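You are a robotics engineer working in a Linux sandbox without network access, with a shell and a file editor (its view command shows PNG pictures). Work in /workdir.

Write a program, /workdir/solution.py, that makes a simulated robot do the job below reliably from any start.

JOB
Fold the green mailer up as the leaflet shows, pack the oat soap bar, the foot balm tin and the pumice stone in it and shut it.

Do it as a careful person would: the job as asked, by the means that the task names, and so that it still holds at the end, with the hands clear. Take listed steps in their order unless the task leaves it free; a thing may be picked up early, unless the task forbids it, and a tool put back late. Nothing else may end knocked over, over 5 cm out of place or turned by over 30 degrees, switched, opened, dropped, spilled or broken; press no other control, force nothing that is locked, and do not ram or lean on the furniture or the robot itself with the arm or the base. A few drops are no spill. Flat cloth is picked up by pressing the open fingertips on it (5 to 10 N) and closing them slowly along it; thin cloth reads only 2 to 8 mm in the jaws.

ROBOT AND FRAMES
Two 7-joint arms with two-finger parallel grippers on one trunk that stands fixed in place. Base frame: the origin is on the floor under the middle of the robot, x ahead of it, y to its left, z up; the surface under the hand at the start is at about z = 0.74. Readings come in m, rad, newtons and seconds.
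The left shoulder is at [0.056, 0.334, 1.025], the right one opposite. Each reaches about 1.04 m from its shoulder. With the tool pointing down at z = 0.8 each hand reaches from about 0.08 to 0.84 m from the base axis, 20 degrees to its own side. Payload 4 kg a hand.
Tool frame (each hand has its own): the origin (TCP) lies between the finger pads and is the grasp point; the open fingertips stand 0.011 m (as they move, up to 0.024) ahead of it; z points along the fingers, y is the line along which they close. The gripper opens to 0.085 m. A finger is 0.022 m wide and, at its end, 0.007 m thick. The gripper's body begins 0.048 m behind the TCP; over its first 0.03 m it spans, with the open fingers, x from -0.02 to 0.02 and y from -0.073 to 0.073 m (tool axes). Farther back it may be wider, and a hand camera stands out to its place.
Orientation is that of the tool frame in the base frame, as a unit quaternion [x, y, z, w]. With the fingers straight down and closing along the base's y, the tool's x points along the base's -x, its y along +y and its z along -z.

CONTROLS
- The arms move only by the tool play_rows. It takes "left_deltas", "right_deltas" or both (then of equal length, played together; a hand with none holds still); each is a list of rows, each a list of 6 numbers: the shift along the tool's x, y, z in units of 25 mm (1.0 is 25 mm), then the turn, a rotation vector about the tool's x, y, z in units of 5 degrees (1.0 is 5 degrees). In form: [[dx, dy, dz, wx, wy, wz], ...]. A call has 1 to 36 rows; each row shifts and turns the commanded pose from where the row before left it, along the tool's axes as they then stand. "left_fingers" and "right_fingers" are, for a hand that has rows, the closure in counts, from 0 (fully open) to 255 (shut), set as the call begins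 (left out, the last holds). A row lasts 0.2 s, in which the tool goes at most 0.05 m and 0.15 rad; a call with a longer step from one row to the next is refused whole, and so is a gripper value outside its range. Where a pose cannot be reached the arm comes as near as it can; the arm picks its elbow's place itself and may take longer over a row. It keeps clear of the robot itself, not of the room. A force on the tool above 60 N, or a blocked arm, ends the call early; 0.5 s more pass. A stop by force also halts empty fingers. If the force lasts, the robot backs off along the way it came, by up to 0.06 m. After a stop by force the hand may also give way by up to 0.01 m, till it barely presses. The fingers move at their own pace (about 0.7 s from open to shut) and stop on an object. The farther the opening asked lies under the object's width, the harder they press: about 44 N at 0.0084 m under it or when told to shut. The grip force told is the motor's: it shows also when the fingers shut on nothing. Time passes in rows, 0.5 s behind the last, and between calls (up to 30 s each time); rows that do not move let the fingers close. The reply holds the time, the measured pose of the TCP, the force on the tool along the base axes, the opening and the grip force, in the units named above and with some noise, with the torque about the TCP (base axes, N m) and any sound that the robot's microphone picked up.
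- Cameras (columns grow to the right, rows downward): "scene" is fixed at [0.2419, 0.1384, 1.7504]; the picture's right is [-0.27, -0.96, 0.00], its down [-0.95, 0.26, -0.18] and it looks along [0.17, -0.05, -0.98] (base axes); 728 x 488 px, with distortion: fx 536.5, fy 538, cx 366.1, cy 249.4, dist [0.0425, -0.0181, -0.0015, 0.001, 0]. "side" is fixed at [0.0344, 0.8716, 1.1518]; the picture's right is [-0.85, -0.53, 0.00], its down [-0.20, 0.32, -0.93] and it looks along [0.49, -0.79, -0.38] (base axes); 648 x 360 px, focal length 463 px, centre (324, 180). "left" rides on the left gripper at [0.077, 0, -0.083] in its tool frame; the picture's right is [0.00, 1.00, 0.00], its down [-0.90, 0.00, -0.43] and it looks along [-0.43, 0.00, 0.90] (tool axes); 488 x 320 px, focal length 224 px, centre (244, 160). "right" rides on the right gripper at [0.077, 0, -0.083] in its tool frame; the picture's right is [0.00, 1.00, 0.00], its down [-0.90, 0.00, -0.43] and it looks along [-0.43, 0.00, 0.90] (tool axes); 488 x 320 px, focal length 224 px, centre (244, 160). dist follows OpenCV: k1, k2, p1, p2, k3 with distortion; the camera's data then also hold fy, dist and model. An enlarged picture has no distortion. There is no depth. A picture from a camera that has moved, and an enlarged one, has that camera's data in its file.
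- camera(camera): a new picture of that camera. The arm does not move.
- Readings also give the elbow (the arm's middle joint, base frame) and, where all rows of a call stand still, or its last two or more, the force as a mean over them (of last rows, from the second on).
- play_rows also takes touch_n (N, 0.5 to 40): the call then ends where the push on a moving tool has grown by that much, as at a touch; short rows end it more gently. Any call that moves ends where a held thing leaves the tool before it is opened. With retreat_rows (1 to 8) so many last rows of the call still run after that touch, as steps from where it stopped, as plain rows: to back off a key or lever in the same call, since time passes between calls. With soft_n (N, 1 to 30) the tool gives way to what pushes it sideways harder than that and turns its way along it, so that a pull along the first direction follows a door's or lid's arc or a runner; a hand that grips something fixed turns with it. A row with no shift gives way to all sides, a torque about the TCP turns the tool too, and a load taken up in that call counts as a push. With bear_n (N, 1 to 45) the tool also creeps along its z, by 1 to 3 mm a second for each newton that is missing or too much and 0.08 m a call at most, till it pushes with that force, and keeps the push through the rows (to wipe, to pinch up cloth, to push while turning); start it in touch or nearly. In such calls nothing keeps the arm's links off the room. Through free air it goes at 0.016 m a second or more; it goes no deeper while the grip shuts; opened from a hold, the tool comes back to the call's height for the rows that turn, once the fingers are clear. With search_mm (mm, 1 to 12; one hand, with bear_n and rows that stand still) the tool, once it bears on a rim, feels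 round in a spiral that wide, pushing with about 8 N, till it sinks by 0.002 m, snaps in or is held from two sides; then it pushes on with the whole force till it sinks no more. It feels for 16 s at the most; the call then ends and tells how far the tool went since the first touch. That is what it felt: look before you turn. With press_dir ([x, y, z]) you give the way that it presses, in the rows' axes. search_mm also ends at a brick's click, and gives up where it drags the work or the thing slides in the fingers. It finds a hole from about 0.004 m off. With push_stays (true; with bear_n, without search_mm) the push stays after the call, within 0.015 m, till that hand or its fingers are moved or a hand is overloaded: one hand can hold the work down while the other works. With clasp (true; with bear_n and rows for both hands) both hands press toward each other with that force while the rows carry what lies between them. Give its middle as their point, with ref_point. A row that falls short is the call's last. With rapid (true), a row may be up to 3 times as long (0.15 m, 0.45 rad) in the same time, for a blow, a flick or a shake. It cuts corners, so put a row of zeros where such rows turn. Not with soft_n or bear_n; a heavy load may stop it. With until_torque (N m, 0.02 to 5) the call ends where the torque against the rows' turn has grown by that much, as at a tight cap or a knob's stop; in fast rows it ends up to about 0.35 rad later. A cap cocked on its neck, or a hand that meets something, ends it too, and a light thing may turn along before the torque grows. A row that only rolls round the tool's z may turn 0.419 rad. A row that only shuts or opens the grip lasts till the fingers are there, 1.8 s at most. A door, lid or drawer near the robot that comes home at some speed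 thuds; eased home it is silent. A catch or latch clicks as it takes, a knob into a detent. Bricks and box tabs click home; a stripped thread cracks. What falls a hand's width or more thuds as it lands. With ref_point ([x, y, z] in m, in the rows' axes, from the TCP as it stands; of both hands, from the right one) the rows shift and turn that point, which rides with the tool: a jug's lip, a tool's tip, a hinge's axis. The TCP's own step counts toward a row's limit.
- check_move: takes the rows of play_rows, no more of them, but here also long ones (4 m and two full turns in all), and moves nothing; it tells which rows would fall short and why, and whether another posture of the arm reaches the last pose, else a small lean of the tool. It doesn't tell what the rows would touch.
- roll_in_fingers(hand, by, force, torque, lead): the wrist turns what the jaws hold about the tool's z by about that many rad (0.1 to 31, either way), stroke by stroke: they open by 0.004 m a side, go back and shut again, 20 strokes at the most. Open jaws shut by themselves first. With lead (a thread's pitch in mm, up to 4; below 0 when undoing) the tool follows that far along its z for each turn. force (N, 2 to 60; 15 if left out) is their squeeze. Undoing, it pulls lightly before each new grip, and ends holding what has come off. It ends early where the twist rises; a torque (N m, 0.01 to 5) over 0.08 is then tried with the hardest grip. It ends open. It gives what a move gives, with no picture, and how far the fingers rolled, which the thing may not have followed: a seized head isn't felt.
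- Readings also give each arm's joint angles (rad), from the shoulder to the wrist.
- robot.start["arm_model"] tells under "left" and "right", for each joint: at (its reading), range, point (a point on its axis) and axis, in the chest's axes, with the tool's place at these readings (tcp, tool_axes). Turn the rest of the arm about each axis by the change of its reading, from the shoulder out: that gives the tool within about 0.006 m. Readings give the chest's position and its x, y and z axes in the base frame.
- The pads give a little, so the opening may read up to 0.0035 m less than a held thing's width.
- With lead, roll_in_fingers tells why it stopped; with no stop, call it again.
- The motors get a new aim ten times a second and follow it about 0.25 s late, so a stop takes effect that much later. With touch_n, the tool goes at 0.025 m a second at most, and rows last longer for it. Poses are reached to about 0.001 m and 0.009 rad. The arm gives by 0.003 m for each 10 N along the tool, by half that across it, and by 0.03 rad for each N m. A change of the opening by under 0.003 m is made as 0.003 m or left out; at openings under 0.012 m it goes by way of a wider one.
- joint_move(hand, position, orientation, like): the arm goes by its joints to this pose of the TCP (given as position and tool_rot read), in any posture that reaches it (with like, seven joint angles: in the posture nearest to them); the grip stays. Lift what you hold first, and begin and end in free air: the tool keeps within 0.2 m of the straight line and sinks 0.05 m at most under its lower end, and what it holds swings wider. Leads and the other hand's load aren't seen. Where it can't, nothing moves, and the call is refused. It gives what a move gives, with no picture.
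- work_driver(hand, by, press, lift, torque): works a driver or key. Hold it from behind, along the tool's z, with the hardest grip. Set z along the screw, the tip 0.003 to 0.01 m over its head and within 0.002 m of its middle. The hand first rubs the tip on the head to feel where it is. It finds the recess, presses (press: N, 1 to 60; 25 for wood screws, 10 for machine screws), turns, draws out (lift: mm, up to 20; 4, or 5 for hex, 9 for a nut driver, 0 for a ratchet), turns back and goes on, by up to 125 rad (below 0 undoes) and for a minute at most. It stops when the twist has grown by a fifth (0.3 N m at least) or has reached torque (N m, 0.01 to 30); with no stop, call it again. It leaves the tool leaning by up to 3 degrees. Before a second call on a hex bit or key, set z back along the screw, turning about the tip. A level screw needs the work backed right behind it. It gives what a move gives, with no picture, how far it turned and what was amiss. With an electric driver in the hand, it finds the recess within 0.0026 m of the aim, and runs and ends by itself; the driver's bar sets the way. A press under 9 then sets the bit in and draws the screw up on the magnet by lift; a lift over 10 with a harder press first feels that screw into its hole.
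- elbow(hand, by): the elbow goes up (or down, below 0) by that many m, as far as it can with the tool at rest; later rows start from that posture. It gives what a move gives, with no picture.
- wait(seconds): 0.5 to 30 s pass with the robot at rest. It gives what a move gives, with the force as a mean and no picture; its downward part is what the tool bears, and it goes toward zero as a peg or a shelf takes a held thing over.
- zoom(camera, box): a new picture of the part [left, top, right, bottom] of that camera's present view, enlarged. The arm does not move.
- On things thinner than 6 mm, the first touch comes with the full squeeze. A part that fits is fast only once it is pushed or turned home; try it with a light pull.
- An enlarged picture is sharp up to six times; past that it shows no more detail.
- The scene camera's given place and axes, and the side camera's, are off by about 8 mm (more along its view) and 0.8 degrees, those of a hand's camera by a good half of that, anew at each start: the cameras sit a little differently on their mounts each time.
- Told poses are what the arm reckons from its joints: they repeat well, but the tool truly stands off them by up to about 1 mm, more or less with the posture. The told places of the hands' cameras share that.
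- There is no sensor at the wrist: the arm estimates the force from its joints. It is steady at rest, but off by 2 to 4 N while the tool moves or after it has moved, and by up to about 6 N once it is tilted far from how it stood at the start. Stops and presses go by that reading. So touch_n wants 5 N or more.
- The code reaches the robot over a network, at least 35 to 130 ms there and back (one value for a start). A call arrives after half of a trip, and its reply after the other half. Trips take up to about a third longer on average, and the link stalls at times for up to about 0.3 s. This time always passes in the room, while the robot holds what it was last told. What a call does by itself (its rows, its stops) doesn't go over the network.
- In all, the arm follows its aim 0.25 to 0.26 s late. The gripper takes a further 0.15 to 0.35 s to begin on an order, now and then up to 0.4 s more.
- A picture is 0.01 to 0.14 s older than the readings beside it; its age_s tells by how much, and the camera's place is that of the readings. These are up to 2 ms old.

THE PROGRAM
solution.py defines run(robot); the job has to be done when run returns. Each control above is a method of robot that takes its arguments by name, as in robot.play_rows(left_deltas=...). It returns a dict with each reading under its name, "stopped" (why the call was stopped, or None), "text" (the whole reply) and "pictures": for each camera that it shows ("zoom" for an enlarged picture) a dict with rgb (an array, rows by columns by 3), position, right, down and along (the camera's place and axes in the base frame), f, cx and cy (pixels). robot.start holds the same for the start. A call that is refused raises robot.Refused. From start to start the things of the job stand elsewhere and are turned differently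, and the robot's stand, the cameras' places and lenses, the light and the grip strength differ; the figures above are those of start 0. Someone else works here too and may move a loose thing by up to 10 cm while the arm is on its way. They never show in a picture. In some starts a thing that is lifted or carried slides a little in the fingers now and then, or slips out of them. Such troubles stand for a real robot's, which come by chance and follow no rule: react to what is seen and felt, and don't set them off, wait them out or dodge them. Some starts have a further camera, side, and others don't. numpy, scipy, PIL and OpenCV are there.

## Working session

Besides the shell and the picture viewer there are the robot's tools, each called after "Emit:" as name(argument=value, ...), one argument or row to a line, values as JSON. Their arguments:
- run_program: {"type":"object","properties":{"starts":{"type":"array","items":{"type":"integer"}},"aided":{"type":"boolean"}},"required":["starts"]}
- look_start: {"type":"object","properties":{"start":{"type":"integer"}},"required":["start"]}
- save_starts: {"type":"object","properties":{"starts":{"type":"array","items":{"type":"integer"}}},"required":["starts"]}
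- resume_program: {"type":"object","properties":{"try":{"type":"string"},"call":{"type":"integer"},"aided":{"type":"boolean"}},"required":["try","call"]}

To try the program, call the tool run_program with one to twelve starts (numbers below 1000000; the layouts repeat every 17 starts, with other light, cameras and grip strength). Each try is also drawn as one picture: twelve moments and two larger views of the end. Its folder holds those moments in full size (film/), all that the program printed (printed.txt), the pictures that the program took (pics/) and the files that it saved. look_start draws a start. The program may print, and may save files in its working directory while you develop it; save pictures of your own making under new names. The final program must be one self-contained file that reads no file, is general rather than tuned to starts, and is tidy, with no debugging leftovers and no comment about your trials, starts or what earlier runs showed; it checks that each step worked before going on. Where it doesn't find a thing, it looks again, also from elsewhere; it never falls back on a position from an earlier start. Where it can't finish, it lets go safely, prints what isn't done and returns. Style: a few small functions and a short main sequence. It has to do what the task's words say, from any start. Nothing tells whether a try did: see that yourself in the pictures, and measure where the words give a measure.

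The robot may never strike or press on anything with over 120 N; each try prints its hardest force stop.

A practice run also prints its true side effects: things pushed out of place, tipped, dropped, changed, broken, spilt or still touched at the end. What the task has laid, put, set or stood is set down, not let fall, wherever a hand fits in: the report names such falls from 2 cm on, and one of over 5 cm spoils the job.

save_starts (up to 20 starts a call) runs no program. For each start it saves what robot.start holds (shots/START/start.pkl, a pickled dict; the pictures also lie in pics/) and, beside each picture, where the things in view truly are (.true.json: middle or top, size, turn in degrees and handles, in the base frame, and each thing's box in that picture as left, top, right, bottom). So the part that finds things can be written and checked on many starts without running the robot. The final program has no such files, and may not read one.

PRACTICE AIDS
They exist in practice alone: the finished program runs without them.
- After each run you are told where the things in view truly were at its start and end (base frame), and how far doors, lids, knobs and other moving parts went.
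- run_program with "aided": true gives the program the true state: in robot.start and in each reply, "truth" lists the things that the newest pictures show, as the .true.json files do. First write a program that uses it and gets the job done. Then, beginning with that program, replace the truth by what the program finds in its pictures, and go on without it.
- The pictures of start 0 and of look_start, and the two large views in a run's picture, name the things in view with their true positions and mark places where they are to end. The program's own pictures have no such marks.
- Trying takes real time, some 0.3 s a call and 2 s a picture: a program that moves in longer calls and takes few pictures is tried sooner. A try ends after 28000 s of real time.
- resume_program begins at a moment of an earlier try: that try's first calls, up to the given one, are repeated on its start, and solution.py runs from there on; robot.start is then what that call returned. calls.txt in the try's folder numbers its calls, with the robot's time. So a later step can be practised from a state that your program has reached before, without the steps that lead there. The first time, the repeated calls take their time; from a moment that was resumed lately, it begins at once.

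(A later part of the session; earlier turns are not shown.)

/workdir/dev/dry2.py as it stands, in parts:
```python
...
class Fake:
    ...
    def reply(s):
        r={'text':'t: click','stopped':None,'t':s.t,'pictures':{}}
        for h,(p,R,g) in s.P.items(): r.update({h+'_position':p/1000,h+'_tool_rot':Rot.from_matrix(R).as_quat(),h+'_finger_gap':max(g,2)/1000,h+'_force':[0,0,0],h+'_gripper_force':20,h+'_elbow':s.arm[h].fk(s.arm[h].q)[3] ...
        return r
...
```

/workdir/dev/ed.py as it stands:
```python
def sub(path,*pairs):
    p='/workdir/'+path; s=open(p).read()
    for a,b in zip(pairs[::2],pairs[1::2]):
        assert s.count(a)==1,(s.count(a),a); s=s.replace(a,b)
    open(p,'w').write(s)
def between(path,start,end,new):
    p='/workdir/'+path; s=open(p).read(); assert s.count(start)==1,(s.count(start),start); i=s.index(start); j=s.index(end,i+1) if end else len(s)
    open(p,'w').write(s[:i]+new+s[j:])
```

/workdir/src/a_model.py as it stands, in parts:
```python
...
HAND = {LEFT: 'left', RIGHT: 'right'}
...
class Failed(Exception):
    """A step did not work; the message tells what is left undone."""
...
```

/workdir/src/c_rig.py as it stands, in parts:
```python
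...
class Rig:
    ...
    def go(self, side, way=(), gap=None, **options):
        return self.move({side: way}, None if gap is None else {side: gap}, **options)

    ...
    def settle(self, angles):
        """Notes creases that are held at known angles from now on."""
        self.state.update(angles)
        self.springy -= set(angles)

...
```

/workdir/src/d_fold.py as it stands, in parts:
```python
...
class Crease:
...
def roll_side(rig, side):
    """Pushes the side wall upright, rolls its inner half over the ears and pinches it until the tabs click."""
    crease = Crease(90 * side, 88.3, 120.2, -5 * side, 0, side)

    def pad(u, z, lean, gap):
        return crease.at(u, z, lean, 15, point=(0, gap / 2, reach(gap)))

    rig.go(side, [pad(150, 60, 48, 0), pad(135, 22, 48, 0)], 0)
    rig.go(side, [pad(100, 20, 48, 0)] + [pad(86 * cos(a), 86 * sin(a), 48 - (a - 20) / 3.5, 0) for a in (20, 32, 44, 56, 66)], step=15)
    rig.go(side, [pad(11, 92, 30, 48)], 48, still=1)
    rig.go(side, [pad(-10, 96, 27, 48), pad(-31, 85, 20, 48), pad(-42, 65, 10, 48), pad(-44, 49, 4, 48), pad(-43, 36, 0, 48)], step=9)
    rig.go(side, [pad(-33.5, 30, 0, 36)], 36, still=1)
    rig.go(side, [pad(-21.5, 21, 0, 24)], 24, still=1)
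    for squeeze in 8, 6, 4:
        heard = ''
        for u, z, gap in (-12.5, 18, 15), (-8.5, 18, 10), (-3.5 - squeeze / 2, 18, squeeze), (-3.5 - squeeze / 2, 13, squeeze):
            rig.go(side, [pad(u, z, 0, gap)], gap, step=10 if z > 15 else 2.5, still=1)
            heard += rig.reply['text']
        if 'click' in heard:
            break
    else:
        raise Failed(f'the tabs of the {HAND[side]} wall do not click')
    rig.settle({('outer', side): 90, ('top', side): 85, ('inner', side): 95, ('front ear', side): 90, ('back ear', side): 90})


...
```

View /workdir/runs/034_start12/film.png

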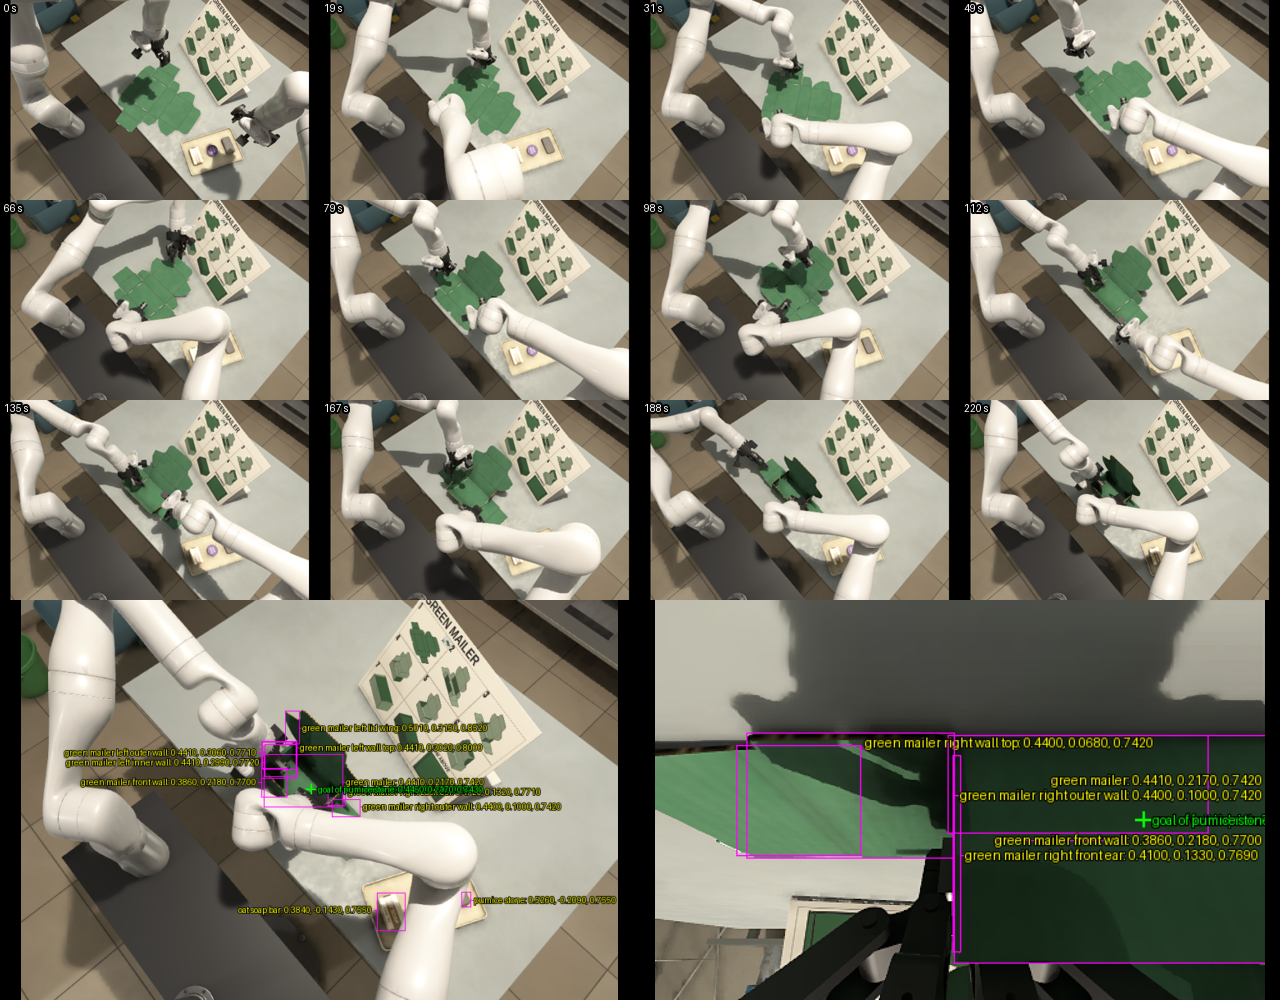

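```bash
cd /workdir; cat src/c_rig.py src/e_pack.py
```

```text
# ---------------------------------------------------------------- moving the hands

def pose(place, R, point=TIP):
    """The tool pose that puts a point of the tool at a place."""
    return np.array(place, float) - R @ point, R


def spin_and_lean(side, R):
    """A tool's turn about the vertical, within that wrist's own range, and its lean as a rotation vector."""
    axis = np.cross([0, 0, -1], R[:, 2])
    lean = axis / max(np.linalg.norm(axis), 1e-9) * np.arctan2(np.linalg.norm(axis), -R[2, 2])
    upright = Rotation.from_rotvec(-lean).as_matrix() @ R @ DOWN
    least = -60 if side == LEFT else -270
    return (np.degrees(np.arctan2(upright[1, 0], upright[0, 0])) - least) % 360 + least, lean


def fine_path(side, poses, step, turn):
    """The poses after the first, filled in so that none is more than a step and a turn from the one before."""
    path = []
    for (p0, R0), (p1, R1) in zip(poses, poses[1:]):
        (spin0, lean0), (spin1, lean1) = spin_and_lean(side, R0), spin_and_lean(side, R1)
        angle = np.hypot(spin1 - spin0, np.degrees(np.linalg.norm(lean1 - lean0)))
        count = max(1, int(np.ceil(max(np.linalg.norm(p1 - p0) / step, angle / turn) - 1e-3)))
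        while True:
            shares = np.arange(count + 1) / count
            turns = [Rotation.from_rotvec(lean0 + t * (lean1 - lean0)).as_matrix() @ aim(spin0 + t * (spin1 - spin0)) for t in shares]
            if max(Rotation.from_matrix(a.T @ b).magnitude() for a, b in zip(turns, turns[1:])) < 0.145:
                break
            count += 1
        path += [(p0 + t * (p1 - p0), R) for t, R in zip(shares[1:], turns[1:])]
    return path


def rows(poses):
    return [np.r_[R0.T @ (p1 - p0) / 25, Rotation.from_matrix(R0.T @ R1).as_rotvec(degrees=True) / 5].tolist()
            for (p0, R0), (p1, R1) in zip(poses, poses[1:])]


class Rig:
    """The two hands, moved by poses in the box frame, and what is known about the mailer."""

    def __init__(self, robot):
        self.robot, self.reply = robot, robot.start
        self.goal = {side: measured(self.reply, side) for side in HAND}
        self.state = defaultdict(float)
        self.springy = set()
        self.table = None

    def local(self, p, R):
        origin, B = box_frame(self.state)
        return B.T @ (p - origin), B.T @ R

    def world(self, p, R):
        origin, B = box_frame(self.state)
        return origin + B @ p, B @ R

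    def shifted(self, side, x, y, z):
        p, R = self.local(*self.goal[side])
        return p + (x, y, z), R

    def gap(self, side):
        return 1000 * self.reply[HAND[side] + '_finger_gap']

    def posture(self, side, target):
        """Goes to a pose with the elbow out and the wrist in the middle of its range."""
        p, R = self.world(*target)
        spin = np.radians(spin_and_lean(side, R)[0])
        like = [-0.7, 1.2, -1.5, 2.1, 1.25, 1.35, 1.77 - spin] if side == LEFT else [0.5, 1.2, -1.2, 1.3, 1.1, 1.35, 1.57 + spin]
        self.reply = self.robot.joint_move(hand=HAND[side], position=(p / 1000).tolist(), like=[float(q) for q in like],
                                           orientation=Rotation.from_matrix(R).as_quat().tolist())
        if self.reply['stopped']:
            self.goal[side] = measured(self.reply, side)
            raise Failed(self.reply['stopped'])
        self.goal[side] = p, R

    def set_elbow(self, side, swivel=76):
        """Swings an elbow that has drifted back to so many degrees outward from straight up."""
        shoulder, (p, R) = np.array([56, -334 * side, 1025]), measured(self.reply, side)
        outward = side * np.cross(p - 310 * R[:, 2] - shoulder, (0, 0, 1))
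        upward = side * np.cross(outward, p - 310 * R[:, 2] - shoulder)
        outward, upward = outward / np.linalg.norm(outward), upward / np.linalg.norm(upward)
        out, up = np.array([outward, upward]) @ (1000 * np.array(self.reply[HAND[side] + '_elbow']) - shoulder)
        if out > 0 and abs(np.degrees(np.arctan2(out, up)) - swivel) > 8:
            self.reply = self.robot.elbow(hand=HAND[side], by=(np.hypot(out, up) * cos(swivel) - up) * upward[2] / 1000)

    def move(self, ways, gaps=None, step=44, turn=8, still=0, **options):
        """Plays the hands' ways together. The openings are set as the move begins."""
        gaps = gaps or {}
        paths = {side: fine_path(side, [self.goal[side]] + ([self.world(*p) for p in ways.get(side, [])] or [self.goal[side]]), step, turn)
                 for side in {*ways, *gaps}}
        count = max(map(len, paths.values())) + still
        paths = {side: path + path[-1:] * (count - len(path)) for side, path in paths.items()}
        fingers = {HAND[side] + '_fingers': round(255 * (1 - gap / 85)) for side, gap in gaps.items()}
        return self.play(paths, fingers, options)

    def play(self, paths, fingers, options, hitches=0):
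        """Returns False if the move ended at a touch that was asked for."""
        deltas = {HAND[side] + '_deltas': rows([self.goal[side]] + path[:36]) for side, path in paths.items()}
        self.reply = self.robot.play_rows(**deltas, **fingers, **options)
        stopped = self.reply['stopped'] or ''
        if stopped or 'out of reach' in self.reply['text']:
            self.goal.update({side: measured(self.reply, side) for side in paths})
            if 'touch_n' in options and 'as was asked' in self.reply['text']:
                return False
            if hitches > 1 or stopped and 'left the tool' not in self.reply['text']:
                raise Failed(stopped or 'a pose is out of reach')
            row = re.search(r'stopped in row (\d+)', self.reply['text'])
            rest = {side: path[int(row[1]) - 1 if row else min(len(path), 36) - 1:] for side, path in paths.items()}
            paths = {side: fine_path(side, [self.goal[side]] + path, 45, 8.3) for side, path in rest.items()}
            count = max(map(len, paths.values()))
            return self.play({side: p[:1] * (count - len(p)) + p for side, p in paths.items()}, {}, options, hitches + 1)
        self.goal.update({side: path[:36][-1] for side, path in paths.items()})
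        rest = {side: path[36:] for side, path in paths.items() if len(path) > 36}
        return self.play(rest, {}, options, hitches) if rest else True

    def go(self, side, way=(), gap=None, **options):
        return self.move({side: way}, None if gap is None else {side: gap}, **options)

    def views(self, sides=HAND):
        return [View(side, self.robot.camera(camera=HAND[side])['pictures'][HAND[side]], self.reply, self.state) for side in sides]

    def settle(self, angles):
        """Notes creases that are held at known angles from now on."""
        self.state.update(angles)
        self.springy -= set(angles)

    def look(self, expected=None, sides=HAND):
        """Finds the mailer's place and its free creases' angles anew; expected gives those that were just moved."""
        expected, views = expected or {}, self.views(sides)
        self.springy |= set(expected)
        spread = {'x': 10, 'y': 10, 'yaw': 4, **{name: 15 if name in expected else 5 for name in self.springy}}
        guesses = [defaultdict(float, {**self.state, **angles}) for angles in ([expected, {}] if expected else [{}])]
        state, share = min((fit(views, guess, spread) for guess in guesses), key=lambda found: clash(views, found[0]))
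        if share < 0.6:
            state, share = min((fit(views, guess, spread) for guess in likely_places(views, guesses[0])),
                               key=lambda found: clash(views, found[0]))
        if share < 0.4:
            raise Failed('the mailer is not seen as it should be')
        self.state = state
        return views

    def arrive(self, ways, gaps=None, swivel=76):
        """Moves, looks, and follows the mailer if it is not where it was thought to be."""
        self.move(ways, gaps)
        for side in ways:
            self.set_elbow(side, swivel)
        self.look()
        for _ in range(3):
            if all(np.linalg.norm(self.world(*way[-1])[0] - self.goal[side][0]) < 10 for side, way in ways.items()):
                break
            self.move({side: way[-1:] for side, way in ways.items()})
            self.look()

    def let_go(self):
        """Frees whatever the hands hold and draws them back and up."""
        self.move({}, {side: min(self.gap(side) + 14, 85) for side in HAND}, still=2)
        ways = {}
        for side in HAND:
            p, R = self.local(*self.goal[side])
            ways[side] = [(p - 60 * R[:, 2], R), (p - 60 * R[:, 2] + (0, 0, max(0, 160 - p[2])), R)]
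        self.move(ways, step=20)


# ---------------------------------------------------------------- packing

def at_lid(side, x, height, depth, point, tilt=20, yaw=0, angle=0):
    """A hand that comes from its side: a point of it at x, so high up the lid and so deep in front of it."""
    lid = rot('x', angle)
    R = lid @ rot('z', side * yaw) @ aim(90 - 90 * side, 0, side * (90 - tilt))
    return pose((0, 54.1, 59.4) + lid @ (side * x, -depth, height), R, point)


def hold_lid(rig):
    """The left hand holds the box by its upright lid."""
    rig.arrive({LEFT: [pose((-170, -20, 110), aim(120, 15, -20)), at_lid(LEFT, 150, 65, 0, TIP)]}, {LEFT: 36})
    rig.go(LEFT, [at_lid(LEFT, 64, 65, 0, TIP)])
    rig.go(LEFT, gap=0, still=4)
    if rig.gap(LEFT) < 1.2:
        raise Failed('the lid is not in the fingers')


def floor_under(rig, place):
    """How high over the table a thing lies there: on the tray, in the box or on the table itself."""
    x, y, _ = rig.local(np.r_[place[:2], TABLE], DOWN)[0]
    return 3 if abs(x) < 85 and abs(y) < 55 else 4 * (rig.table.to_tray[tuple(cells(place))] == 0)


def locate(rig, name, last):
    """Looks for a thing where it was last seen, then from other places and farther afield."""
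    box = np.array([rig.state['x'], rig.state['y']])
    for around, z, spin in ((last, 930, -90), (last, 980, -20), ((last + box) / 2, 1000, -90), (box - (40, 0), 1000, 0), (last, 1050, -130)):
        x, y = around[:2] + rot('z', spin)[:2, 0] * 25
        rig.go(RIGHT, [rig.shifted(RIGHT, 0, 0, 20), above(rig, x, y, z, spin)], 85)
        rig.set_elbow(RIGHT)
        views = rig.views([RIGHT])
        found = find_thing(name, views, rig.state, around, 240, 4)
        if found is not None:
            return found
    raise Failed(f'the {name} is not found')


def pick(rig, name, depth, lean, last):
    """Grips a thing so deep below its top, across its width; returns the place it is taken from."""
    width, height = THINGS[name][:2]

    def grip(place, up):
        spin = (place[2] + 160) % 180 - 160 if lean else -90
        R = rot('z', spin - 90) @ aim(90, lean)
        z = TABLE + floor_under(rig, place) + height - depth + up
        return rig.local(*pose((*place[:2], z), R, (0, 0, reach(width))))

    place = locate(rig, name, last)
    for _ in range(6):
        p, R = grip(place, 85)
        rig.go(RIGHT, [(p - 40 * R[:, 0], R)], 85)
        seen = find_thing(name, rig.views([RIGHT]), rig.state, place, 150, floor_under(rig, place))
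        if seen is None or np.linalg.norm(seen[:2] - place[:2]) > 15:
            place = locate(rig, name, place[:2]) if seen is None else seen
            continue
        place = seen
        rig.go(RIGHT, [grip(place, 40)], width + 18, still=1)
        rig.go(RIGHT, [grip(place, 0)], step=15)
        rig.go(RIGHT, gap=width - 5, still=4)
        if holds(rig, name):
            rig.go(RIGHT, [grip(place, 35)], step=20)
            if holds(rig, name):
                return place
        rig.go(RIGHT, gap=width + 18, still=2)
        rig.go(RIGHT, [grip(place, 60)])
    raise Failed(f'the {name} cannot be picked up')


def holds(rig, name):
    return abs(rig.gap(RIGHT) - THINGS[name][0] + 0.5) < 3 and rig.reply['right_gripper_force'] > 6


def put_in(rig, name, x, y, depth, lean):
    """Carries a thing to that place on the box's floor and sets it down; False if it is lost on the way."""
    width, height = THINGS[name][:2]
    R = aim(90, lean) if lean else aim(0)

    def at(dx, dy, up):
        return pose((x + dx, y + dy, 3 + height - depth + up), R, (0, 0, reach(width)))

    for way, step in (([at(190 - x, -15, 40), at(150 - x, -10, 80), at(0, -5 * bool(lean), 80)], 44),
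                      ([at(0, 0, up) for up in (50, 30, 15, 6, 0 if lean else 2)], 44)):
        rig.go(RIGHT, way, step=step)
        if not holds(rig, name):
            return False
    rig.go(RIGHT, gap=width + 4, still=3)
    rig.go(RIGHT, [rig.shifted(RIGHT, 0, -4, 30 if lean else 80)], step=15)
    return True


def push_aside(rig, side, width, lean):
    """The shut fingers push a bar from the middle of the floor towards a side wall."""
    def behind(x, z):
        return pose((side * (x - width - 12.5), 3, z), aim(90, lean))

    rig.go(RIGHT, [behind(19 + width / 2, 34)], 0, still=2)
    rig.go(RIGHT, [behind(19 + width / 2, 9), behind(71 + side, 9)], step=12, still=2)
    rig.go(RIGHT, [behind(62, 9), behind(62, 90)], step=20)


def in_box(rig, name, views):
    """The box-frame x and y of a thing that lies in the box, or None."""
    found = find_thing(name, views, rig.state, (rig.state['x'], rig.state['y']), 90, 3)
    if found is not None:
        x, y, _ = rig.local(np.r_[found[:2], TABLE], DOWN)[0]
        if abs(x) < 65 and abs(y) < 35:
            return x, y


def pack(rig):
    """The two bars go to the side walls, leaving room for the lid's wings; the tin goes between them."""
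    inner_edges = []
    for name, side in ('pumice stone', LEFT), ('oat soap bar', RIGHT), ('foot balm tin', 0):
        width, last = THINGS[name][0], rig.table.tray
        x, y, depth, lean = (22 * side, 3, 17, 14) if side else (np.mean(inner_edges), -14, 10, 0)
        for _ in range(4):
            last = pick(rig, name, depth, lean, last)[:2]
            if put_in(rig, name, x, y, depth, lean):
                break
        else:
            raise Failed(f'the {name} keeps slipping out')
        if side:
            push_aside(rig, side, width, lean)
        found = in_box(rig, name, rig.look())
        if found is None:
            raise Failed(f'the {name} is not seen in the box')
        inner_edges.append(found[0] - side * width / 2)


# ---------------------------------------------------------------- shutting the lid

WEDGE = {RIGHT: (65, 16), LEFT: (57, 14)}
SLANT = aim(90, 18, 30)


def at_wing(side, x, depth, gap, height=84, angle=0):
    """The front finger's pad at x and so deep in front of the lid, the other finger behind the lid."""
    return at_lid(side, x, height, depth, (11, -side * gap / 2, reach(gap)), 12, 6, angle)


def wedge(side, angle=0):
    """The jaws hold the lid and its folded wing between them."""
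    x, gap = WEDGE[side]
    return at_wing(side, x, gap - 1.8, gap, angle=angle)


def fold_wing(rig, side):
    rig.go(side, [at_wing(side, 150, -24, 36)], 36)
    rig.set_elbow(side, 96 + 20 * side)
    rig.go(side, [at_wing(side, 112, -18, 36, 78)])
    round_the_crease = [at_wing(side, 78.7 + 33 * cos(a), 33 * sin(a) - 8, 36, 78) for a in (0, 20, 40, 60, 80)]
    rig.go(side, round_the_crease + [at_wing(side, 76, 26, 36, 80), at_wing(side, WEDGE[side][0], 21, 36)], step=9)
    rig.go(side, [wedge(side)], WEDGE[side][1], still=3)


def on_tuck(lid, angle, radius, off=0, R=SLANT, x=-40):
    """The shut fingertips on the tuck flap's outside, so far from its crease, for those angles of lid and flap."""
    along, normal = rot('x', lid + angle)[:, 2], rot('x', lid + angle)[:, 1]
    crease = np.array([x, 54.1, 59.4]) + 104.8 * rot('x', lid)[:, 2]
    return pose(crease + radius * along + (1.5 + off) * normal, R, corner_on(R, normal))


def on_lid(angle, off=0):
    lid = rot('x', angle)
    return pose((-10, 54.1, 59.4) + lid @ (0, 1.5 + off, 92), SLANT, corner_on(SLANT, (0, 0, 1)))


def bend_tuck(rig):
    R = aim(0, 10, 15)
    flap = lambda angle, off=0: on_tuck(0, angle, 38, off, R, 0)
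    rig.go(RIGHT, [rig.shifted(RIGHT, 0, -10, 90), pose((0, 30, 250), R), pose((0, 80, 245), R), flap(0, 20)], 0)
    rig.go(RIGHT, [flap(angle) for angle in range(0, 121, 15)], step=12)
    rig.go(RIGHT, [flap(90), flap(65), flap(58, 10), pose((60, 0, 240), R)], step=20)
    rig.go(RIGHT, [pose((170, 30, 200), aim(0, 0, 50))])
    rig.set_elbow(RIGHT, 70)
    rig.look({'tuck': 58})
    if rig.state['tuck'] < 35:
        raise Failed('the tuck flap is not bent')


def fold_wings(rig):
    """Each wing is folded while the other hand holds the lid; both hands end wedging their wing to the lid."""
    flap = rot('x', rig.state['tuck'] - 6)

    def at_tuck(x):
        return pose((x, 54.1, 164.2) + flap @ (0, 0, 18 + x / 5), flap @ aim(0, 0, 78))

    fold_wing(rig, RIGHT)
    rig.go(RIGHT, [at_wing(RIGHT, 72, 20, 26)], 26, still=1)
    rig.go(RIGHT, [at_wing(RIGHT, 120, 20, 26)], step=15)
    rig.go(RIGHT, [at_tuck(120)], 32)
    rig.look({('wing', RIGHT): 65})
    if rig.state['wing', RIGHT] < 40:
        raise Failed('the right wing is not folded')
    rig.go(RIGHT, [at_tuck(42)], step=25)
    rig.go(RIGHT, gap=0, still=4)
    if rig.gap(RIGHT) < 1.2:
        raise Failed('the tuck flap is not in the fingers')
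    rig.go(LEFT, gap=36, still=2)
    rig.go(LEFT, [at_lid(LEFT, 150, 65, 0, TIP)])
    rig.look()
    fold_wing(rig, LEFT)
    rig.go(RIGHT, gap=26, still=2)
    rig.go(RIGHT, [at_tuck(120), at_wing(RIGHT, 120, 19, 26)])
    rig.set_elbow(RIGHT, 116)
    rig.state['wing', LEFT] = 140
    rig.look({('wing', LEFT): 140})
    rig.go(RIGHT, [at_wing(RIGHT, 95, 19, 26)])
    rig.go(RIGHT, [at_wing(RIGHT, 68, 19, 26)], step=8)
    rig.go(RIGHT, [wedge(RIGHT)], 16, still=3)


def shut_lid(rig):
    """The lid is lowered until the wings are inside the walls, the flap is tucked in, and the lid is pressed home."""
    rig.move({side: [wedge(side, angle) for angle in range(5, 51, 5)] for side in HAND})
    rig.go(RIGHT, [at_wing(RIGHT, 68, 17, 24, angle=50)], 24, still=1)
    rig.go(RIGHT, [at_wing(RIGHT, x, 17, 24, angle=50) for x in (84, 100, 140)], step=14)
    rig.go(RIGHT, [pose((135, -55, 170), SLANT), pose((40, -50, 195), SLANT)], 0)
    rig.set_elbow(RIGHT, 70)
    rig.state.update({'lid': 47, ('wing', RIGHT): 88})
    rig.look({'lid': 47, ('wing', RIGHT): 88})
    rig.go(RIGHT, [on_tuck(50, 45, 38, 25)])
    rig.go(RIGHT, [on_tuck(50, *k) for k in ((55, 38), (70, 37), (85, 35), (100, 32), (114, 28))], step=10)
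    angles = 54, 58, 62, 65, 68
    rig.move({LEFT: [wedge(LEFT, a) for a in angles], RIGHT: [on_tuck(a, 114, 26) for a in angles]})
    rig.go(RIGHT, [on_tuck(68, 105, 26, 12), on_tuck(68, 105, -20, 12), on_lid(68, 15), on_lid(68)], step=15)
    rig.go(LEFT, [at_wing(LEFT, 60, 13, 24, angle=68)], 24, still=1)
    rig.go(LEFT, [at_wing(LEFT, x, 13, 24, angle=68) for x in (84, 100, 140)], step=14)
    rig.go(RIGHT, [on_lid(angle) for angle in (72, 76, 80, 84, 88, 91)], step=8)
    rig.go(RIGHT, [on_lid(90, 20)], step=10)
    rig.move({LEFT: [rig.shifted(LEFT, -40, 0, 60)], RIGHT: [pose((30, -60, 150), aim(90, 10, 10))]}, {RIGHT: 85})
    rig.settle({('wing', LEFT): 89, ('wing', RIGHT): 89})
    rig.state.update(lid=90, tuck=90)
    rig.look({'lid': 90, 'tuck': 90})
    if rig.state['lid'] < 85 or rig.state['tuck'] < 84:
        raise Failed('the lid is not shut with its flap inside')


STEPS = (survey, square_up, raise_back, raise_front, fold_right_ears, fold_left_ears, stand_walls, roll_left_wall,
         roll_right_wall, finish_box, hold_lid, pack, bend_tuck, fold_wings, shut_lid)


def run(robot):
    rig = Rig(robot)
    for done, step in enumerate(STEPS):
        try:
            step(rig)
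        except (Failed, robot.Refused) as problem:
            print(f'Stopped: {problem}. Not done:', ', '.join(s.__name__.replace('_', ' ') for s in STEPS[done:]))
            try:
                rig.let_go()
            except (Failed, robot.Refused) as problem:
                print(f'The hands are not clear: {problem}')
            return
    print('The mailer is folded, packed and shut.')
```

```bash
cd /workdir; cat src/a_model.py src/b_see.py
```

```text
"""Fold a roll-end mailer, pack three things in it and shut it.

Lengths are in mm and angles in degrees. The box frame lies on the table under the middle of the
mailer's floor: x runs to the right wall, y towards the lid, z up. Sides are -1 (left) and +1 (right).
"""
import re
from collections import defaultdict

import cv2
import numpy as np
from scipy.spatial.transform import Rotation

LEFT, RIGHT = -1, 1
HAND = {LEFT: 'left', RIGHT: 'right'}
TABLE = 740.0
DOWN = np.diag([-1.0, 1.0, -1.0])
TIP = np.array([0, 0, 24.2])


class Failed(Exception):
    """A step did not work; the message tells what is left undone."""


# ---------------------------------------------------------------- geometry

def sin(a):
    return np.sin(np.radians(a))


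def cos(a):
    return np.cos(np.radians(a))


def rot(axis, angle):
    c, s = cos(angle), sin(angle)
    return np.array({'x': [[1, 0, 0], [0, c, -s], [0, s, c]],
                     'y': [[c, 0, s], [0, 1, 0], [-s, 0, c]],
                     'z': [[c, -s, 0], [s, c, 0], [0, 0, 1]]}[axis])


def aim(spin, front=0, right=0):
    """Fingers down and spun about the vertical, the wrist then leaning to the front and to the right."""
    return rot('x', front) @ rot('y', right) @ rot('z', spin) @ DOWN


def reach(gap):
    """How far the fingertips stand ahead of the TCP at this opening."""
    return np.sqrt(57.5 ** 2 - (gap / 2 - 5.5) ** 2) - 33


def mirrored(half):
    return half + [(-x, y) for x, y in half[::-1]]


def panels():
    """Each panel of the blank: (parent, axis of its crease, the crease's offset, outline when flat)."""
    notch = [(11 * sin(a), -112 + 11 * cos(a)) for a in (15, 45, 70, 90)]
    corner = [(50.3 + 22 * cos(a), 246.5 + 22 * sin(a)) for a in (0, 22, 45, 68, 90)]
    table = {'floor': (None, 'x', 0, mirrored([(88.3, -54.1), (88.3, 54.1)])),
             'front': ('floor', 'x', -54.1, mirrored(notch + [(85, -112), (85, -54.1)])),
             'back': ('floor', 'x', 54.1, mirrored([(85, 54.1), (85, 112)])),
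             'lid': ('back', 'x', 112, mirrored([(77.2, 112), (77.2, 216.8)])),
             'tuck': ('lid', 'x', 216.8, mirrored([(72.3, 216.8)] + corner))}
    ear = [(85, 57), (131, 57), (134.5, 61), (134.5, 94), (110, 108.5), (85, 110)]
    wing = [(77.2, 114), (86, 116), (97, 122), (110, 136), (125.5, 158), (125.5, 192.5), (77.2, 210)]
    inner = [(153, 51), (208.8, 48.3), (208.8, 38), (210.3, 37), (210.3, 20), (208.8, 19)]
    for s in HAND:
        for name, parent, outline in (
                ('front ear', 'front', [(x, -y) for x, y in ear]), ('back ear', 'back', ear), ('wing', 'lid', wing),
                ('outer', 'floor', [(88.3, -55.3), (146.2, -55.3), (146.2, 55.3), (88.3, 55.3)]),
                ('top', ('outer', s), [(146.2, -51.3), (153, -51.3), (153, 51.3), (146.2, 51.3)]),
                ('inner', ('top', s), inner + [(x, -y) for x, y in inner[::-1]])):
            table[name, s] = (parent, 'y', s * outline[0][0], [(s * x, y) for x, y in outline])
    return table


def rim_samples(spacing=7):
    """Places along every edge of the panels: the edge's two corners and the share of the way between them."""
    samples, first = [], 0
    for *_, outline in PANELS.values():
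        for i in range(len(outline)):
            j = (i + 1) % len(outline)
            count = int(round(np.linalg.norm(np.subtract(outline[i], outline[j])) / spacing))
            samples += [(first + i, first + j, [(k + 0.5) / count]) for k in range(count)]
        first += len(outline)
    return map(np.array, zip(*samples))


PANELS = panels()
RIM_FROM, RIM_TO, RIM_SHARE = rim_samples()


def box_frame(state):
    return np.array([state['x'], state['y'], TABLE]), rot('z', state['yaw'])


def slabs(state):
    """The mid-plane outline and the normal of each panel in the base frame, for a state that holds the
    mailer's x, y and yaw and the angle of each crease."""
    frames, found = {None: box_frame(state)}, []
    for name, (parent, axis, offset, outline) in PANELS.items():
        origin, R = frames[parent]
        pivot = np.array([0, offset, 1.5] if axis == 'x' else [offset, 0, 1.5])
        fold = rot(axis, state[name] * np.sign(offset) * (1 if axis == 'x' else -1))
        origin, R = frames[name] = origin + R @ (pivot - fold @ pivot), R @ fold
        found.append((np.array(outline) @ R[:, :2].T + origin + 1.5 * R[:, 2], R[:, 2]))
    return found


def gripper_hulls(gap):
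    """Corner points of convex pieces that enclose a gripper, in its tool frame."""
    def block(x0, x1, y0, y1, z0, z1):
        return [(x, y, z) for x in (x0, x1) for y in (y0, y1) for z in (z0, z1)]
    y, z = gap / 2, reach(gap)
    joint = block(-18, 18, y, y + 32, z - 54, z - 37)
    finger = [block(-11, 11, y, y + 13, z - 40, z), joint + block(-18, 18, 6, 66, -88, -68)]
    body = [block(-62, 40, -42, 42, -135, -85) + block(-20, 20, -35, 35, -70, -63), block(-45, 45, -45, 45, -330, -135)]
    return [np.array(h) * (1, s, 1) for h in finger for s in (-1, 1)] + [np.array(h) for h in body]


# ---------------------------------------------------------------- seeing the mailer

class View:
    """One picture of a hand camera, white-balanced, with the share of green card in each pixel and with
    the grippers masked out. The state's entries (side, 0..5) correct the camera's given place and axes."""

    def __init__(self, side, picture, reply, state):
        self.side, self.f, self.centre = side, picture['f'], np.array([picture['cx'], picture['cy']]) - 0.5
        self.place = 1000 * np.array(picture['position'])
        self.axes = np.array([picture['right'], picture['down'], picture['along']]).T
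        self.rgb = np.asarray(picture['rgb'], np.float32)
        self.size = np.array(self.rgb.shape[1::-1])
        self.free = self.unhidden(reply, state)
        if ('white', side) not in state:
            state['white', side] = self.table_colour(state)
        self.rgb /= state['white', side]
        self.green = self.card_share()

    def camera(self, state):
        error = np.array([state[self.side, i] for i in range(6)])
        return self.place + self.axes @ error[:3], self.axes @ Rotation.from_rotvec(np.radians(error[3:])).as_matrix()

    def pixels(self, seen):
        return self.centre + self.f * seen[..., :2] / np.maximum(seen[..., 2:], 1e-3)

    def paint(self, shapes, scale=1.0, convex=False):
        """A mask of polygons given in the camera's frame."""
        mask = np.zeros((self.size[::-1] * scale).astype(int), np.uint8)
        for shape in shapes:
            ahead = in_front(shape, convex)
            if len(ahead) > 2:
                corners = np.int32(np.round(16 * ((self.pixels(ahead) + 0.5) * scale - 0.5)))
                cv2.fillPoly(mask, [cv2.convexHull(corners) if convex else corners], 255, shift=4)
        return mask

    def unhidden(self, reply, state):
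        place, axes = self.camera(state)
        hulls = []
        for side, hand in HAND.items():
            p, R = measured(reply, side)
            pieces = gripper_hulls(1000 * reply[hand + '_finger_gap'])
            hulls += [(h @ R.T + p - place) @ axes for h in (pieces[:4] if side == self.side else pieces)]
        margin = 9 if state[self.side, 0] else 31
        return cv2.dilate(self.paint(hulls, convex=True), np.ones((margin, margin), np.uint8)) == 0

    def table_colour(self, state):
        """The tint of the bare table: the commonest among the bright pixels that are not green."""
        colours = self.rgb[self.free] + 1
        colours = colours[(colours[:, 1] < 1.2 * colours[:, 0]) & (colours.max(1) < 253)]
        colours = colours[colours[:, 1] > np.percentile(colours[:, 1], 50)]
        return np.median(colours / colours[:, 1:2], axis=0)

    def card_share(self):
        r, g, b = cv2.split(cv2.GaussianBlur(self.rgb, (0, 0), 0.6))
        excess = g - (r + b) / 2
        pure = np.minimum(excess / (g + 6) / 0.22, (g - r) / (g + 6) / 0.22)
        near = np.ones((5, 5), np.uint8)
        edge = excess / np.maximum(cv2.dilate(excess, near), 1) * (cv2.dilate(pure, near) > 1)
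        inside = cv2.erode(np.clip(2 * pure - 1, 0, 1), np.ones((3, 3), np.uint8))
        return np.maximum(np.clip(2 * edge - 0.5, 0, 1), inside)

    def faces(self, state, parts):
        """Each panel's near face in the camera's frame."""
        place, axes = self.camera(state)
        return [(p + 1.5 * n * np.sign((place - p[0]) @ n) - place) @ axes for p, n in parts]

    def rim(self, state, parts):
        """Points along all panels' edges in the camera's frame, and a step along the edge at each."""
        corners = np.vstack(self.faces(state, parts))
        along = corners[RIM_TO] - corners[RIM_FROM]
        return corners[RIM_FROM] + RIM_SHARE * along, along / np.linalg.norm(along, axis=1, keepdims=True)

    def edges(self, state, parts, width):
        """Which rim points lie on the silhouette, their outward normals, how far out the green ends there
        (up to width pixels) and how far that can be trusted."""
        points, along = self.rim(state, parts)
        at = self.pixels(points)
        normal = (self.pixels(points + along) - at) @ [[0, 1], [-1, 0]]
        stretch = np.linalg.norm(normal, axis=1) + 1e-9
        normal /= stretch[:, None]
        across = np.float32(at[:, None] + np.arange(0.5 - width, width)[:, None] * normal[:, None])
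        sample = lambda image: cv2.remap(np.float32(image), across, None, cv2.INTER_LINEAR)
        model = sample(self.paint(self.faces(state, parts)) / 255)
        step = model[:, :width].mean(1) - model[:, width:].mean(1)
        near = model[:, width - 3] - model[:, width + 2]
        used = (abs(step) > 0.9 - 1 / width) & (abs(near) > 0.9) & (sample(self.free).min(1) > 0.99) & (points[:, 2] > 25)
        offset = sample(self.green).sum(1) - width
        doubt = np.hypot(width / 4, 0.8 * self.f / points[:, 2].clip(1))
        return used, (normal * np.sign(step)[:, None])[used], offset[used], doubt[used]

    def from_above(self, image, state, x, y, z=0.0):
        """The image's values at these base-frame places, z over the table; 0 outside the picture."""
        place, axes = self.camera(state)
        uv = self.pixels((np.dstack([x, y, np.full(x.shape, TABLE + z)]) - place) @ axes)
        return cv2.remap(np.float32(image), np.float32(uv), None, cv2.INTER_LINEAR)


def measured(reply, side):
    hand = HAND[side]
    return 1000 * np.array(reply[hand + '_position']), Rotation.from_quat(reply[hand + '_tool_rot']).as_matrix()


def in_front(points, convex, near=8.0):
    """The part of a polygon, or of a convex body, that lies in front of the camera."""
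    if points[:, 2].min() > near:
        return points
    kept = []
    for i, a in enumerate(points):
        if a[2] > near:
            kept.append(a)
        for b in points[:i] if convex else [points[(i + 1) % len(points)]]:
            if (a[2] > near) != (b[2] > near):
                kept.append(a + (b - a) * (near - a[2]) / (b[2] - a[2]))
    return np.array(kept)


def fit(views, state, spread, widths=(24, 24, 12, 12, 6, 6, 3, 3)):
    """Fits the entries of the state that spread names, each held near its old value by its spread.
    Returns the new state and the share of the silhouette that runs along an edge of the green."""
    keys, sigma = list(spread), np.array(list(spread.values()), float)
    start, state = np.array([state[k] for k in keys]), state.copy()
    for width in widths:
        parts = slabs(state)
        edges = [view.edges(state, parts, width) for view in views]
        offset, doubt = (np.concatenate([e[i] for e in edges]) for i in (2, 3))

        def outward(changed):
            moved = defaultdict(float, {**state, **changed})
            parts = slabs(moved)
            return np.concatenate([np.sum(v.pixels(v.rim(moved, parts)[0][used]) * normal, 1)
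                                   for v, (used, normal, _, _) in zip(views, edges)])

        here, now = outward({}), np.array([state[k] for k in keys])
        slopes = np.array([(outward({k: state[k] + 0.01}) - here) / 0.01 for k in keys])
        move = np.zeros(len(keys))
        for _ in range(4):
            weight = 1 / (doubt ** 2 + 2 * (offset - move @ slopes) ** 2)
            move = np.linalg.solve(slopes * weight @ slopes.T + np.diag(sigma ** -2),
                                   slopes * weight @ offset + (start - now) / sigma ** 2)
        state.update(zip(keys, now + move))
    return state, np.sum(abs(offset) < 0.8 * width) / max(len(offset), 15)


def clash(views, state):
    """How many pixels differ between the model's silhouette and the green that is seen."""
    parts = slabs(state)
    return sum(np.sum((abs(v.paint(v.faces(state, parts), 0.25) / 255 - v.green[2::4, 2::4]) > 0.5) & v.free[2::4, 2::4])
               for v in views)


def likely_places(views, state, count=4):
    """The shifted and turned states near this one that suit the pictures best."""
    shifts = range(-125, 126, 25)
    states = [defaultdict(float, {**state, 'x': state['x'] + x, 'y': state['y'] + y, 'yaw': state['yaw'] + turn})
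              for x in shifts for y in shifts for turn in (-30, -15, 0, 15, 30)]
    return [state] + sorted(states, key=lambda s: clash(views, s))[:count]


# ---------------------------------------------------------------- seeing the table and the things

GRID = 4.0
GRID_X, GRID_Y = np.meshgrid(np.arange(100, 1000, GRID), np.arange(-500, 800, GRID), indexing='ij')


def table_map(views, state, image_of, x=GRID_X, y=GRID_Y, z=0.0):
    """The mean over the views of an image of theirs, laid onto a level grid; nan where none shows it."""
    total = sum(v.from_above(image_of(v) * v.free, state, x, y, z) for v in views)
    weight = sum(v.from_above(v.free, state, x, y, z) for v in views)
    return np.where(weight > 0.5, total / np.maximum(weight, 0.5), np.nan)


def best_match(votes, x, y, stencil_of, yaws):
    """The score, x, y and yaw at which a turned stencil gathers the most votes."""
    found = []
    for yaw in yaws:
        score = cv2.filter2D(np.float32(np.nan_to_num(votes)), -1, np.float32(stencil_of(yaw)), borderType=cv2.BORDER_CONSTANT)
        at = np.unravel_index(score.argmax(), score.shape)
        found.append((score[at], x[at], y[at], yaw))
    return max(found)


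def slab_stencil(length, width, corner, inner, outer, pitch, yaw):
    """Gives the mean within a rounded rectangle, to a depth of inner, less the mean of a band round it."""
    half = int((np.hypot(length, width) / 2 + outer) / pitch)
    x, y = pitch * np.mgrid[-half:half + 1, -half:half + 1]
    u = abs(x * cos(yaw) + y * sin(yaw)) - length / 2 + corner
    v = abs(y * cos(yaw) - x * sin(yaw)) - width / 2 + corner
    distance = np.hypot(u.clip(0), v.clip(0)) + np.maximum(u, v).clip(None, 0) - corner
    within = lambda d: np.clip((d - distance) / pitch + 0.5, 0, 1)
    inside, outside = within(0) - within(-inner), within(outer) - within(0)
    return inside / inside.sum() - outside / outside.sum()


def find_blank(views, state):
    """The flat blank's x, y and yaw, by a search of the whole table."""
    def stencil(yaw, half=75):
        mask = np.zeros((2 * half + 1,) * 2, np.float32)
        for points, _ in slabs(defaultdict(float, yaw=yaw)):
            cv2.fillPoly(mask, [np.int32(np.round(points[:, 1::-1] / GRID + half))], 1)
        return mask
    votes = table_map(views, state, lambda v: v.green) - 0.5
    return dict(zip(('x', 'y', 'yaw'), best_match(votes, GRID_X, GRID_Y, stencil, range(-270, 90, 5))[1:]))


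def cells(points):
    """The row and column of the table's grid for base-frame points."""
    index = np.round((np.asarray(points)[..., :2] - (GRID_X[0, 0], GRID_Y[0, 0])) / GRID)
    return np.int32(np.clip(index, 0, np.array(GRID_X.shape) - 1))


def distance_to(polygons):
    mask = np.ones(GRID_X.shape, np.uint8)
    for polygon in polygons:
        cv2.fillPoly(mask, [cells(polygon)[:, ::-1].copy()], 0)
    return cv2.distanceTransform(mask, cv2.DIST_L2, 5) * GRID


def tints(view):
    """The logarithms of red over green and of green over blue."""
    r, g, b = cv2.split(np.log(cv2.GaussianBlur(view.rgb, (0, 0), 0.8) + 8))
    return r - g, g - b


class Table:
    """The table's near edge, the tray, and how much room there is round the tray and the leaflet."""

    def __init__(self, views, state):
        warm = table_map(views, state, lambda v: sum(tints(v)))
        light = table_map(views, state, lambda v: np.log(v.rgb[..., 1] + 10))
        bare = distance_to([points for points, _ in slabs(state)]) > 8
        near = bare & (abs(GRID_Y - state['y']) < 450)
        rise = lambda image, most: np.nan_to_num(np.roll(image, -2, 0) - np.roll(image, 2, 0)).clip(-most, most)
        onto_table = (rise(light, 0.5) - 2 * rise(warm, 0.25)) * near * (GRID_X < state['x'])
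        self.edge = GRID_X[onto_table.sum(1).argmax(), 0]
        rim = lambda yaw: slab_stencil(250, 150, 12, 10, 12, GRID, yaw)
        cream = warm.clip(0, 0.15) * bare * (GRID_X > self.edge + 4)
        score, x, y, yaw = best_match(cream, GRID_X, GRID_Y, rim, range(0, 180, 3))
        if score < 0.03:
            raise Failed('the tray is not found')
        self.tray = np.array([x, y])
        self.to_tray = distance_to([cv2.boxPoints(((x, y), (250, 150), yaw))])
        drawn = (table_map(views, state, lambda v: v.green) > 0.2) & near & (GRID_X > state['x'] + 100)
        drawn = cv2.morphologyEx(np.uint8(drawn), cv2.MORPH_OPEN, np.ones((3, 3), np.uint8)) > 0
        leaflet = [cv2.convexHull(np.float32(np.c_[GRID_X[drawn], GRID_Y[drawn]]))[:, 0]] if drawn.any() else []
        self.clearance = np.minimum(self.to_tray, distance_to(leaflet) - 40)

    def room(self, outline, x, y, yaw):
        """The least distance from the tray and the leaflet of box-frame points, for arrays of x and y."""
        places = np.stack([x, y], -1)[..., None, :] + outline @ rot('z', yaw)[:2, :2].T
        index = cells(places)
        return self.clearance[index[..., 0], index[..., 1]].min(-1)


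def purple(view):
    return np.clip(-tints(view)[1] / 0.2, 0, 1)


def brown(view):
    red, yellow = tints(view)
    return np.clip((red + yellow - 0.2) / 0.25, 0, 1) * (red > 0.08) * (yellow > 0.08)


def stony(view):
    red, yellow = tints(view)
    pink = np.clip((1.5 * red - yellow) / 0.06, -0.3, 1.3) * (red > 0)
    return pink * (1 - np.clip(3 * purple(view), 0, 1)) * np.clip((0.4 - red - yellow) / 0.1, 0, 1)


# name: (width, height, its telling colour, that patch's length, width and corner radius, its depths below the top)
THINGS = {'pumice stone': (40, 22, stony, (73, 39, 8), (3, 18)),
          'oat soap bar': (44, 23, brown, (69, 18, 1), (0,)),
          'foot balm tin': (48, 21, purple, (48, 48, 24), (0, 5))}


def find_thing(name, views, state, around, radius, floor):
    """The x, y and yaw of a thing that lies so high over the table near that place, or None."""
    _, height, colour, patch, depths = THINGS[name]
    yaws = range(0, 180, 6) if patch[0] > patch[1] else [0]
    for pitch in 3.0, 1.0:
        steps = np.arange(-radius, radius + 1, pitch)
        x, y = np.meshgrid(around[0] + steps, around[1] + steps, indexing='ij')
        votes = np.min([table_map(views, state, colour, x, y, floor + height - d) for d in depths], axis=0)
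        if colour is not stony:
            votes = cv2.morphologyEx(np.float32(np.nan_to_num(votes)), cv2.MORPH_CLOSE, np.ones((int(9 / pitch),) * 2))
        score, *around, yaw = best_match(votes, x, y, lambda a: slab_stencil(*patch, 30, 9, pitch, a), yaws)
        radius, yaws = 60, yaw + np.arange(-6, 7) if len(yaws) > 1 else yaws
    return np.array([*around, yaw]) if score > 0.3 else None
```

```bash
cd /workdir; cat > /tmp/e.py <<'EOF'
import sys; sys.path.insert(0,'dev')
from ed import *
sub('src/c_rig.py', "        self.table = None\n", "        self.table, self.clicks = None, 0\n",
 "        stopped = self.reply['stopped'] or ''\n", "        self.clicks += ''.join(re.findall('heard:.*', self.reply['text'])).count('click')\n        stopped = self.reply['stopped'] or ''\n")
between('src/d_fold.py', "    for squeeze in 8, 6, 4:\n", "    rig.settle({('outer', side): 90, ('top', side): 85", """    rig.clicks = 0
    for squeeze in 8, 8, 6, 6, 4:
        if rig.clicks < 2:
            for u, z, gap in (-12.5, 18, 15), (-8.5, 18, 10), (-3.5 - squeeze / 2, 18, squeeze), (-3.5 - squeeze / 2, 13, squeeze):
                rig.go(side, [pad(u, z, 0, gap)], gap, step=10 if z > 15 else 2.5, still=1)
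    if not rig.clicks:
        raise Failed(f'the tabs of the {HAND[side]} wall do not click')
""")
EOF
python3 /tmp/e.py; cat dev/ed.py; sed -n '/^def roll_side/,/^def roll_left/p' src/d_fold.py; cat dev/mk.py; python3 dev/mk.py resume 034_start12 roll_left_wall
```

```text
def sub(path,*pairs):
    p='/workdir/'+path; s=open(p).read()
    for a,b in zip(pairs[::2],pairs[1::2]):
        assert s.count(a)==1,(s.count(a),a); s=s.replace(a,b)
    open(p,'w').write(s)
def between(path,start,end,new):
    p='/workdir/'+path; s=open(p).read(); assert s.count(start)==1,(s.count(start),start); i=s.index(start); j=s.index(end,i+1) if end else len(s)
    open(p,'w').write(s[:i]+new+s[j:])
def roll_side(rig, side):
    """Pushes the side wall upright, rolls its inner half over the ears and pinches it until the tabs click."""
    crease = Crease(90 * side, 88.3, 120.2, -5 * side, 0, side)

    def pad(u, z, lean, gap):
        return crease.at(u, z, lean, 15, point=(0, gap / 2, reach(gap)))

    rig.go(side, [pad(150, 60, 48, 0), pad(135, 22, 48, 0)], 0)
    rig.go(side, [pad(100, 20, 48, 0)] + [pad(86 * cos(a), 86 * sin(a), 48 - (a - 20) / 3.5, 0) for a in (20, 32, 44, 56, 66)], step=15)
    rig.go(side, [pad(11, 92, 30, 48)], 48, still=1)
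    rig.go(side, [pad(-10, 96, 27, 48), pad(-31, 85, 20, 48), pad(-42, 65, 10, 48), pad(-44, 49, 4, 48), pad(-43, 36, 0, 48)], step=9)
    rig.go(side, [pad(-33.5, 30, 0, 36)], 36, still=1)
    rig.go(side, [pad(-21.5, 21, 0, 24)], 24, still=1)
    rig.clicks = 0
    for squeeze in 8, 8, 6, 6, 4:
        if rig.clicks < 2:
            for u, z, gap in (-12.5, 18, 15), (-8.5, 18, 10), (-3.5 - squeeze / 2, 18, squeeze), (-3.5 - squeeze / 2, 13, squeeze):
                rig.go(side, [pad(u, z, 0, gap)], gap, step=10 if z > 15 else 2.5, still=1)
    if not rig.clicks:
        raise Failed(f'the tabs of the {HAND[side]} wall do not click')
    rig.settle({('outer', side): 90, ('top', side): 85, ('inner', side): 95, ('front ear', side): 90, ('back ear', side): 90})


def roll_left_wall(rig):
"""mk.py final | dev [END] | resume RUNDIR BEGIN [END] | exp RUNDIR CALL FILE [BEGIN END]"""
import sys,glob,pickle,base64,zlib,numpy as np
from scipy.spatial.transform import Rotation as Rot
src=''.join(open(f).read() for f in sorted(glob.glob('/workdir/src/*.py'))); a=sys.argv[1:]
if a[0]!='final':
    first,res,begin,end,extra=0,None,'survey','shut_lid',''
    if a[0]=='dev' and len(a)>1: end=a[1]
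    if a[0] in('resume','exp'):
        d=glob.glob(f'/workdir/runs/{a[1]}*')[0]; D=pickle.load(open(d+'/dump.pkl','rb')); M=D['marks']
        if a[0]=='resume': begin=a[2]; m=M.get(begin) or M['end']; end=a[3] if len(a)>3 else end
        else:
            n=int(a[2]); m=dict(max((m for m in M.values() if m['n']<=n),key=lambda m:m['n']))
            if 'snaps' in D: m.update(D['snaps'][n])
            else:
                G=m['goal']=dict(m['goal'])
                for c,name,k,r,_ in D['calls']:
                    for s,h in (-1,'left'),(1,'right'):
                        if m['n']<c<=n:
                            if name=='joint_move' and k['hand']==h: G[s]=(np.array(k['position'])*1000,Rot.from_quat(k['orientation']).as_matrix())
                            for x in k.get(h+'_deltas',[]): x=np.array(x); p,R=G[s]; G[s]=(p+R@x[:3]*25,R@Rot.from_rotvec(np.radians(x[3:]*5)).as_matrix())
                for l in D['looks']:
                    if m['n']<l[0]<=n: m['state']=l[4]; m['springy']=l[1][1]|set(l[2] or ())
            m['n']=n; extra='\n'+open(a[3]).read(); begin='experiment'
            extra+=f'\nSTEPS=(experiment,)+STEPS[[s.__name__ for s in STEPS].index({a[4] if len(a)>4 else "survey"!r}):]\n'; end=a[5] if len(a)>5 else 'experiment'
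        first=m['n']; res=base64.b64encode(zlib.compress(pickle.dumps(m))).decode(); print(d.split('/')[-1],'call',first)
    src+=open('/workdir/dev/layer.py').read()+extra+f'\nFIRST,RESUME,BEGIN,END={first},{res!r},{begin!r},{end!r}\n'
open('/workdir/solution.py','w').write(src); compile(src,'solution.py','exec')
034_start12 call 128
```

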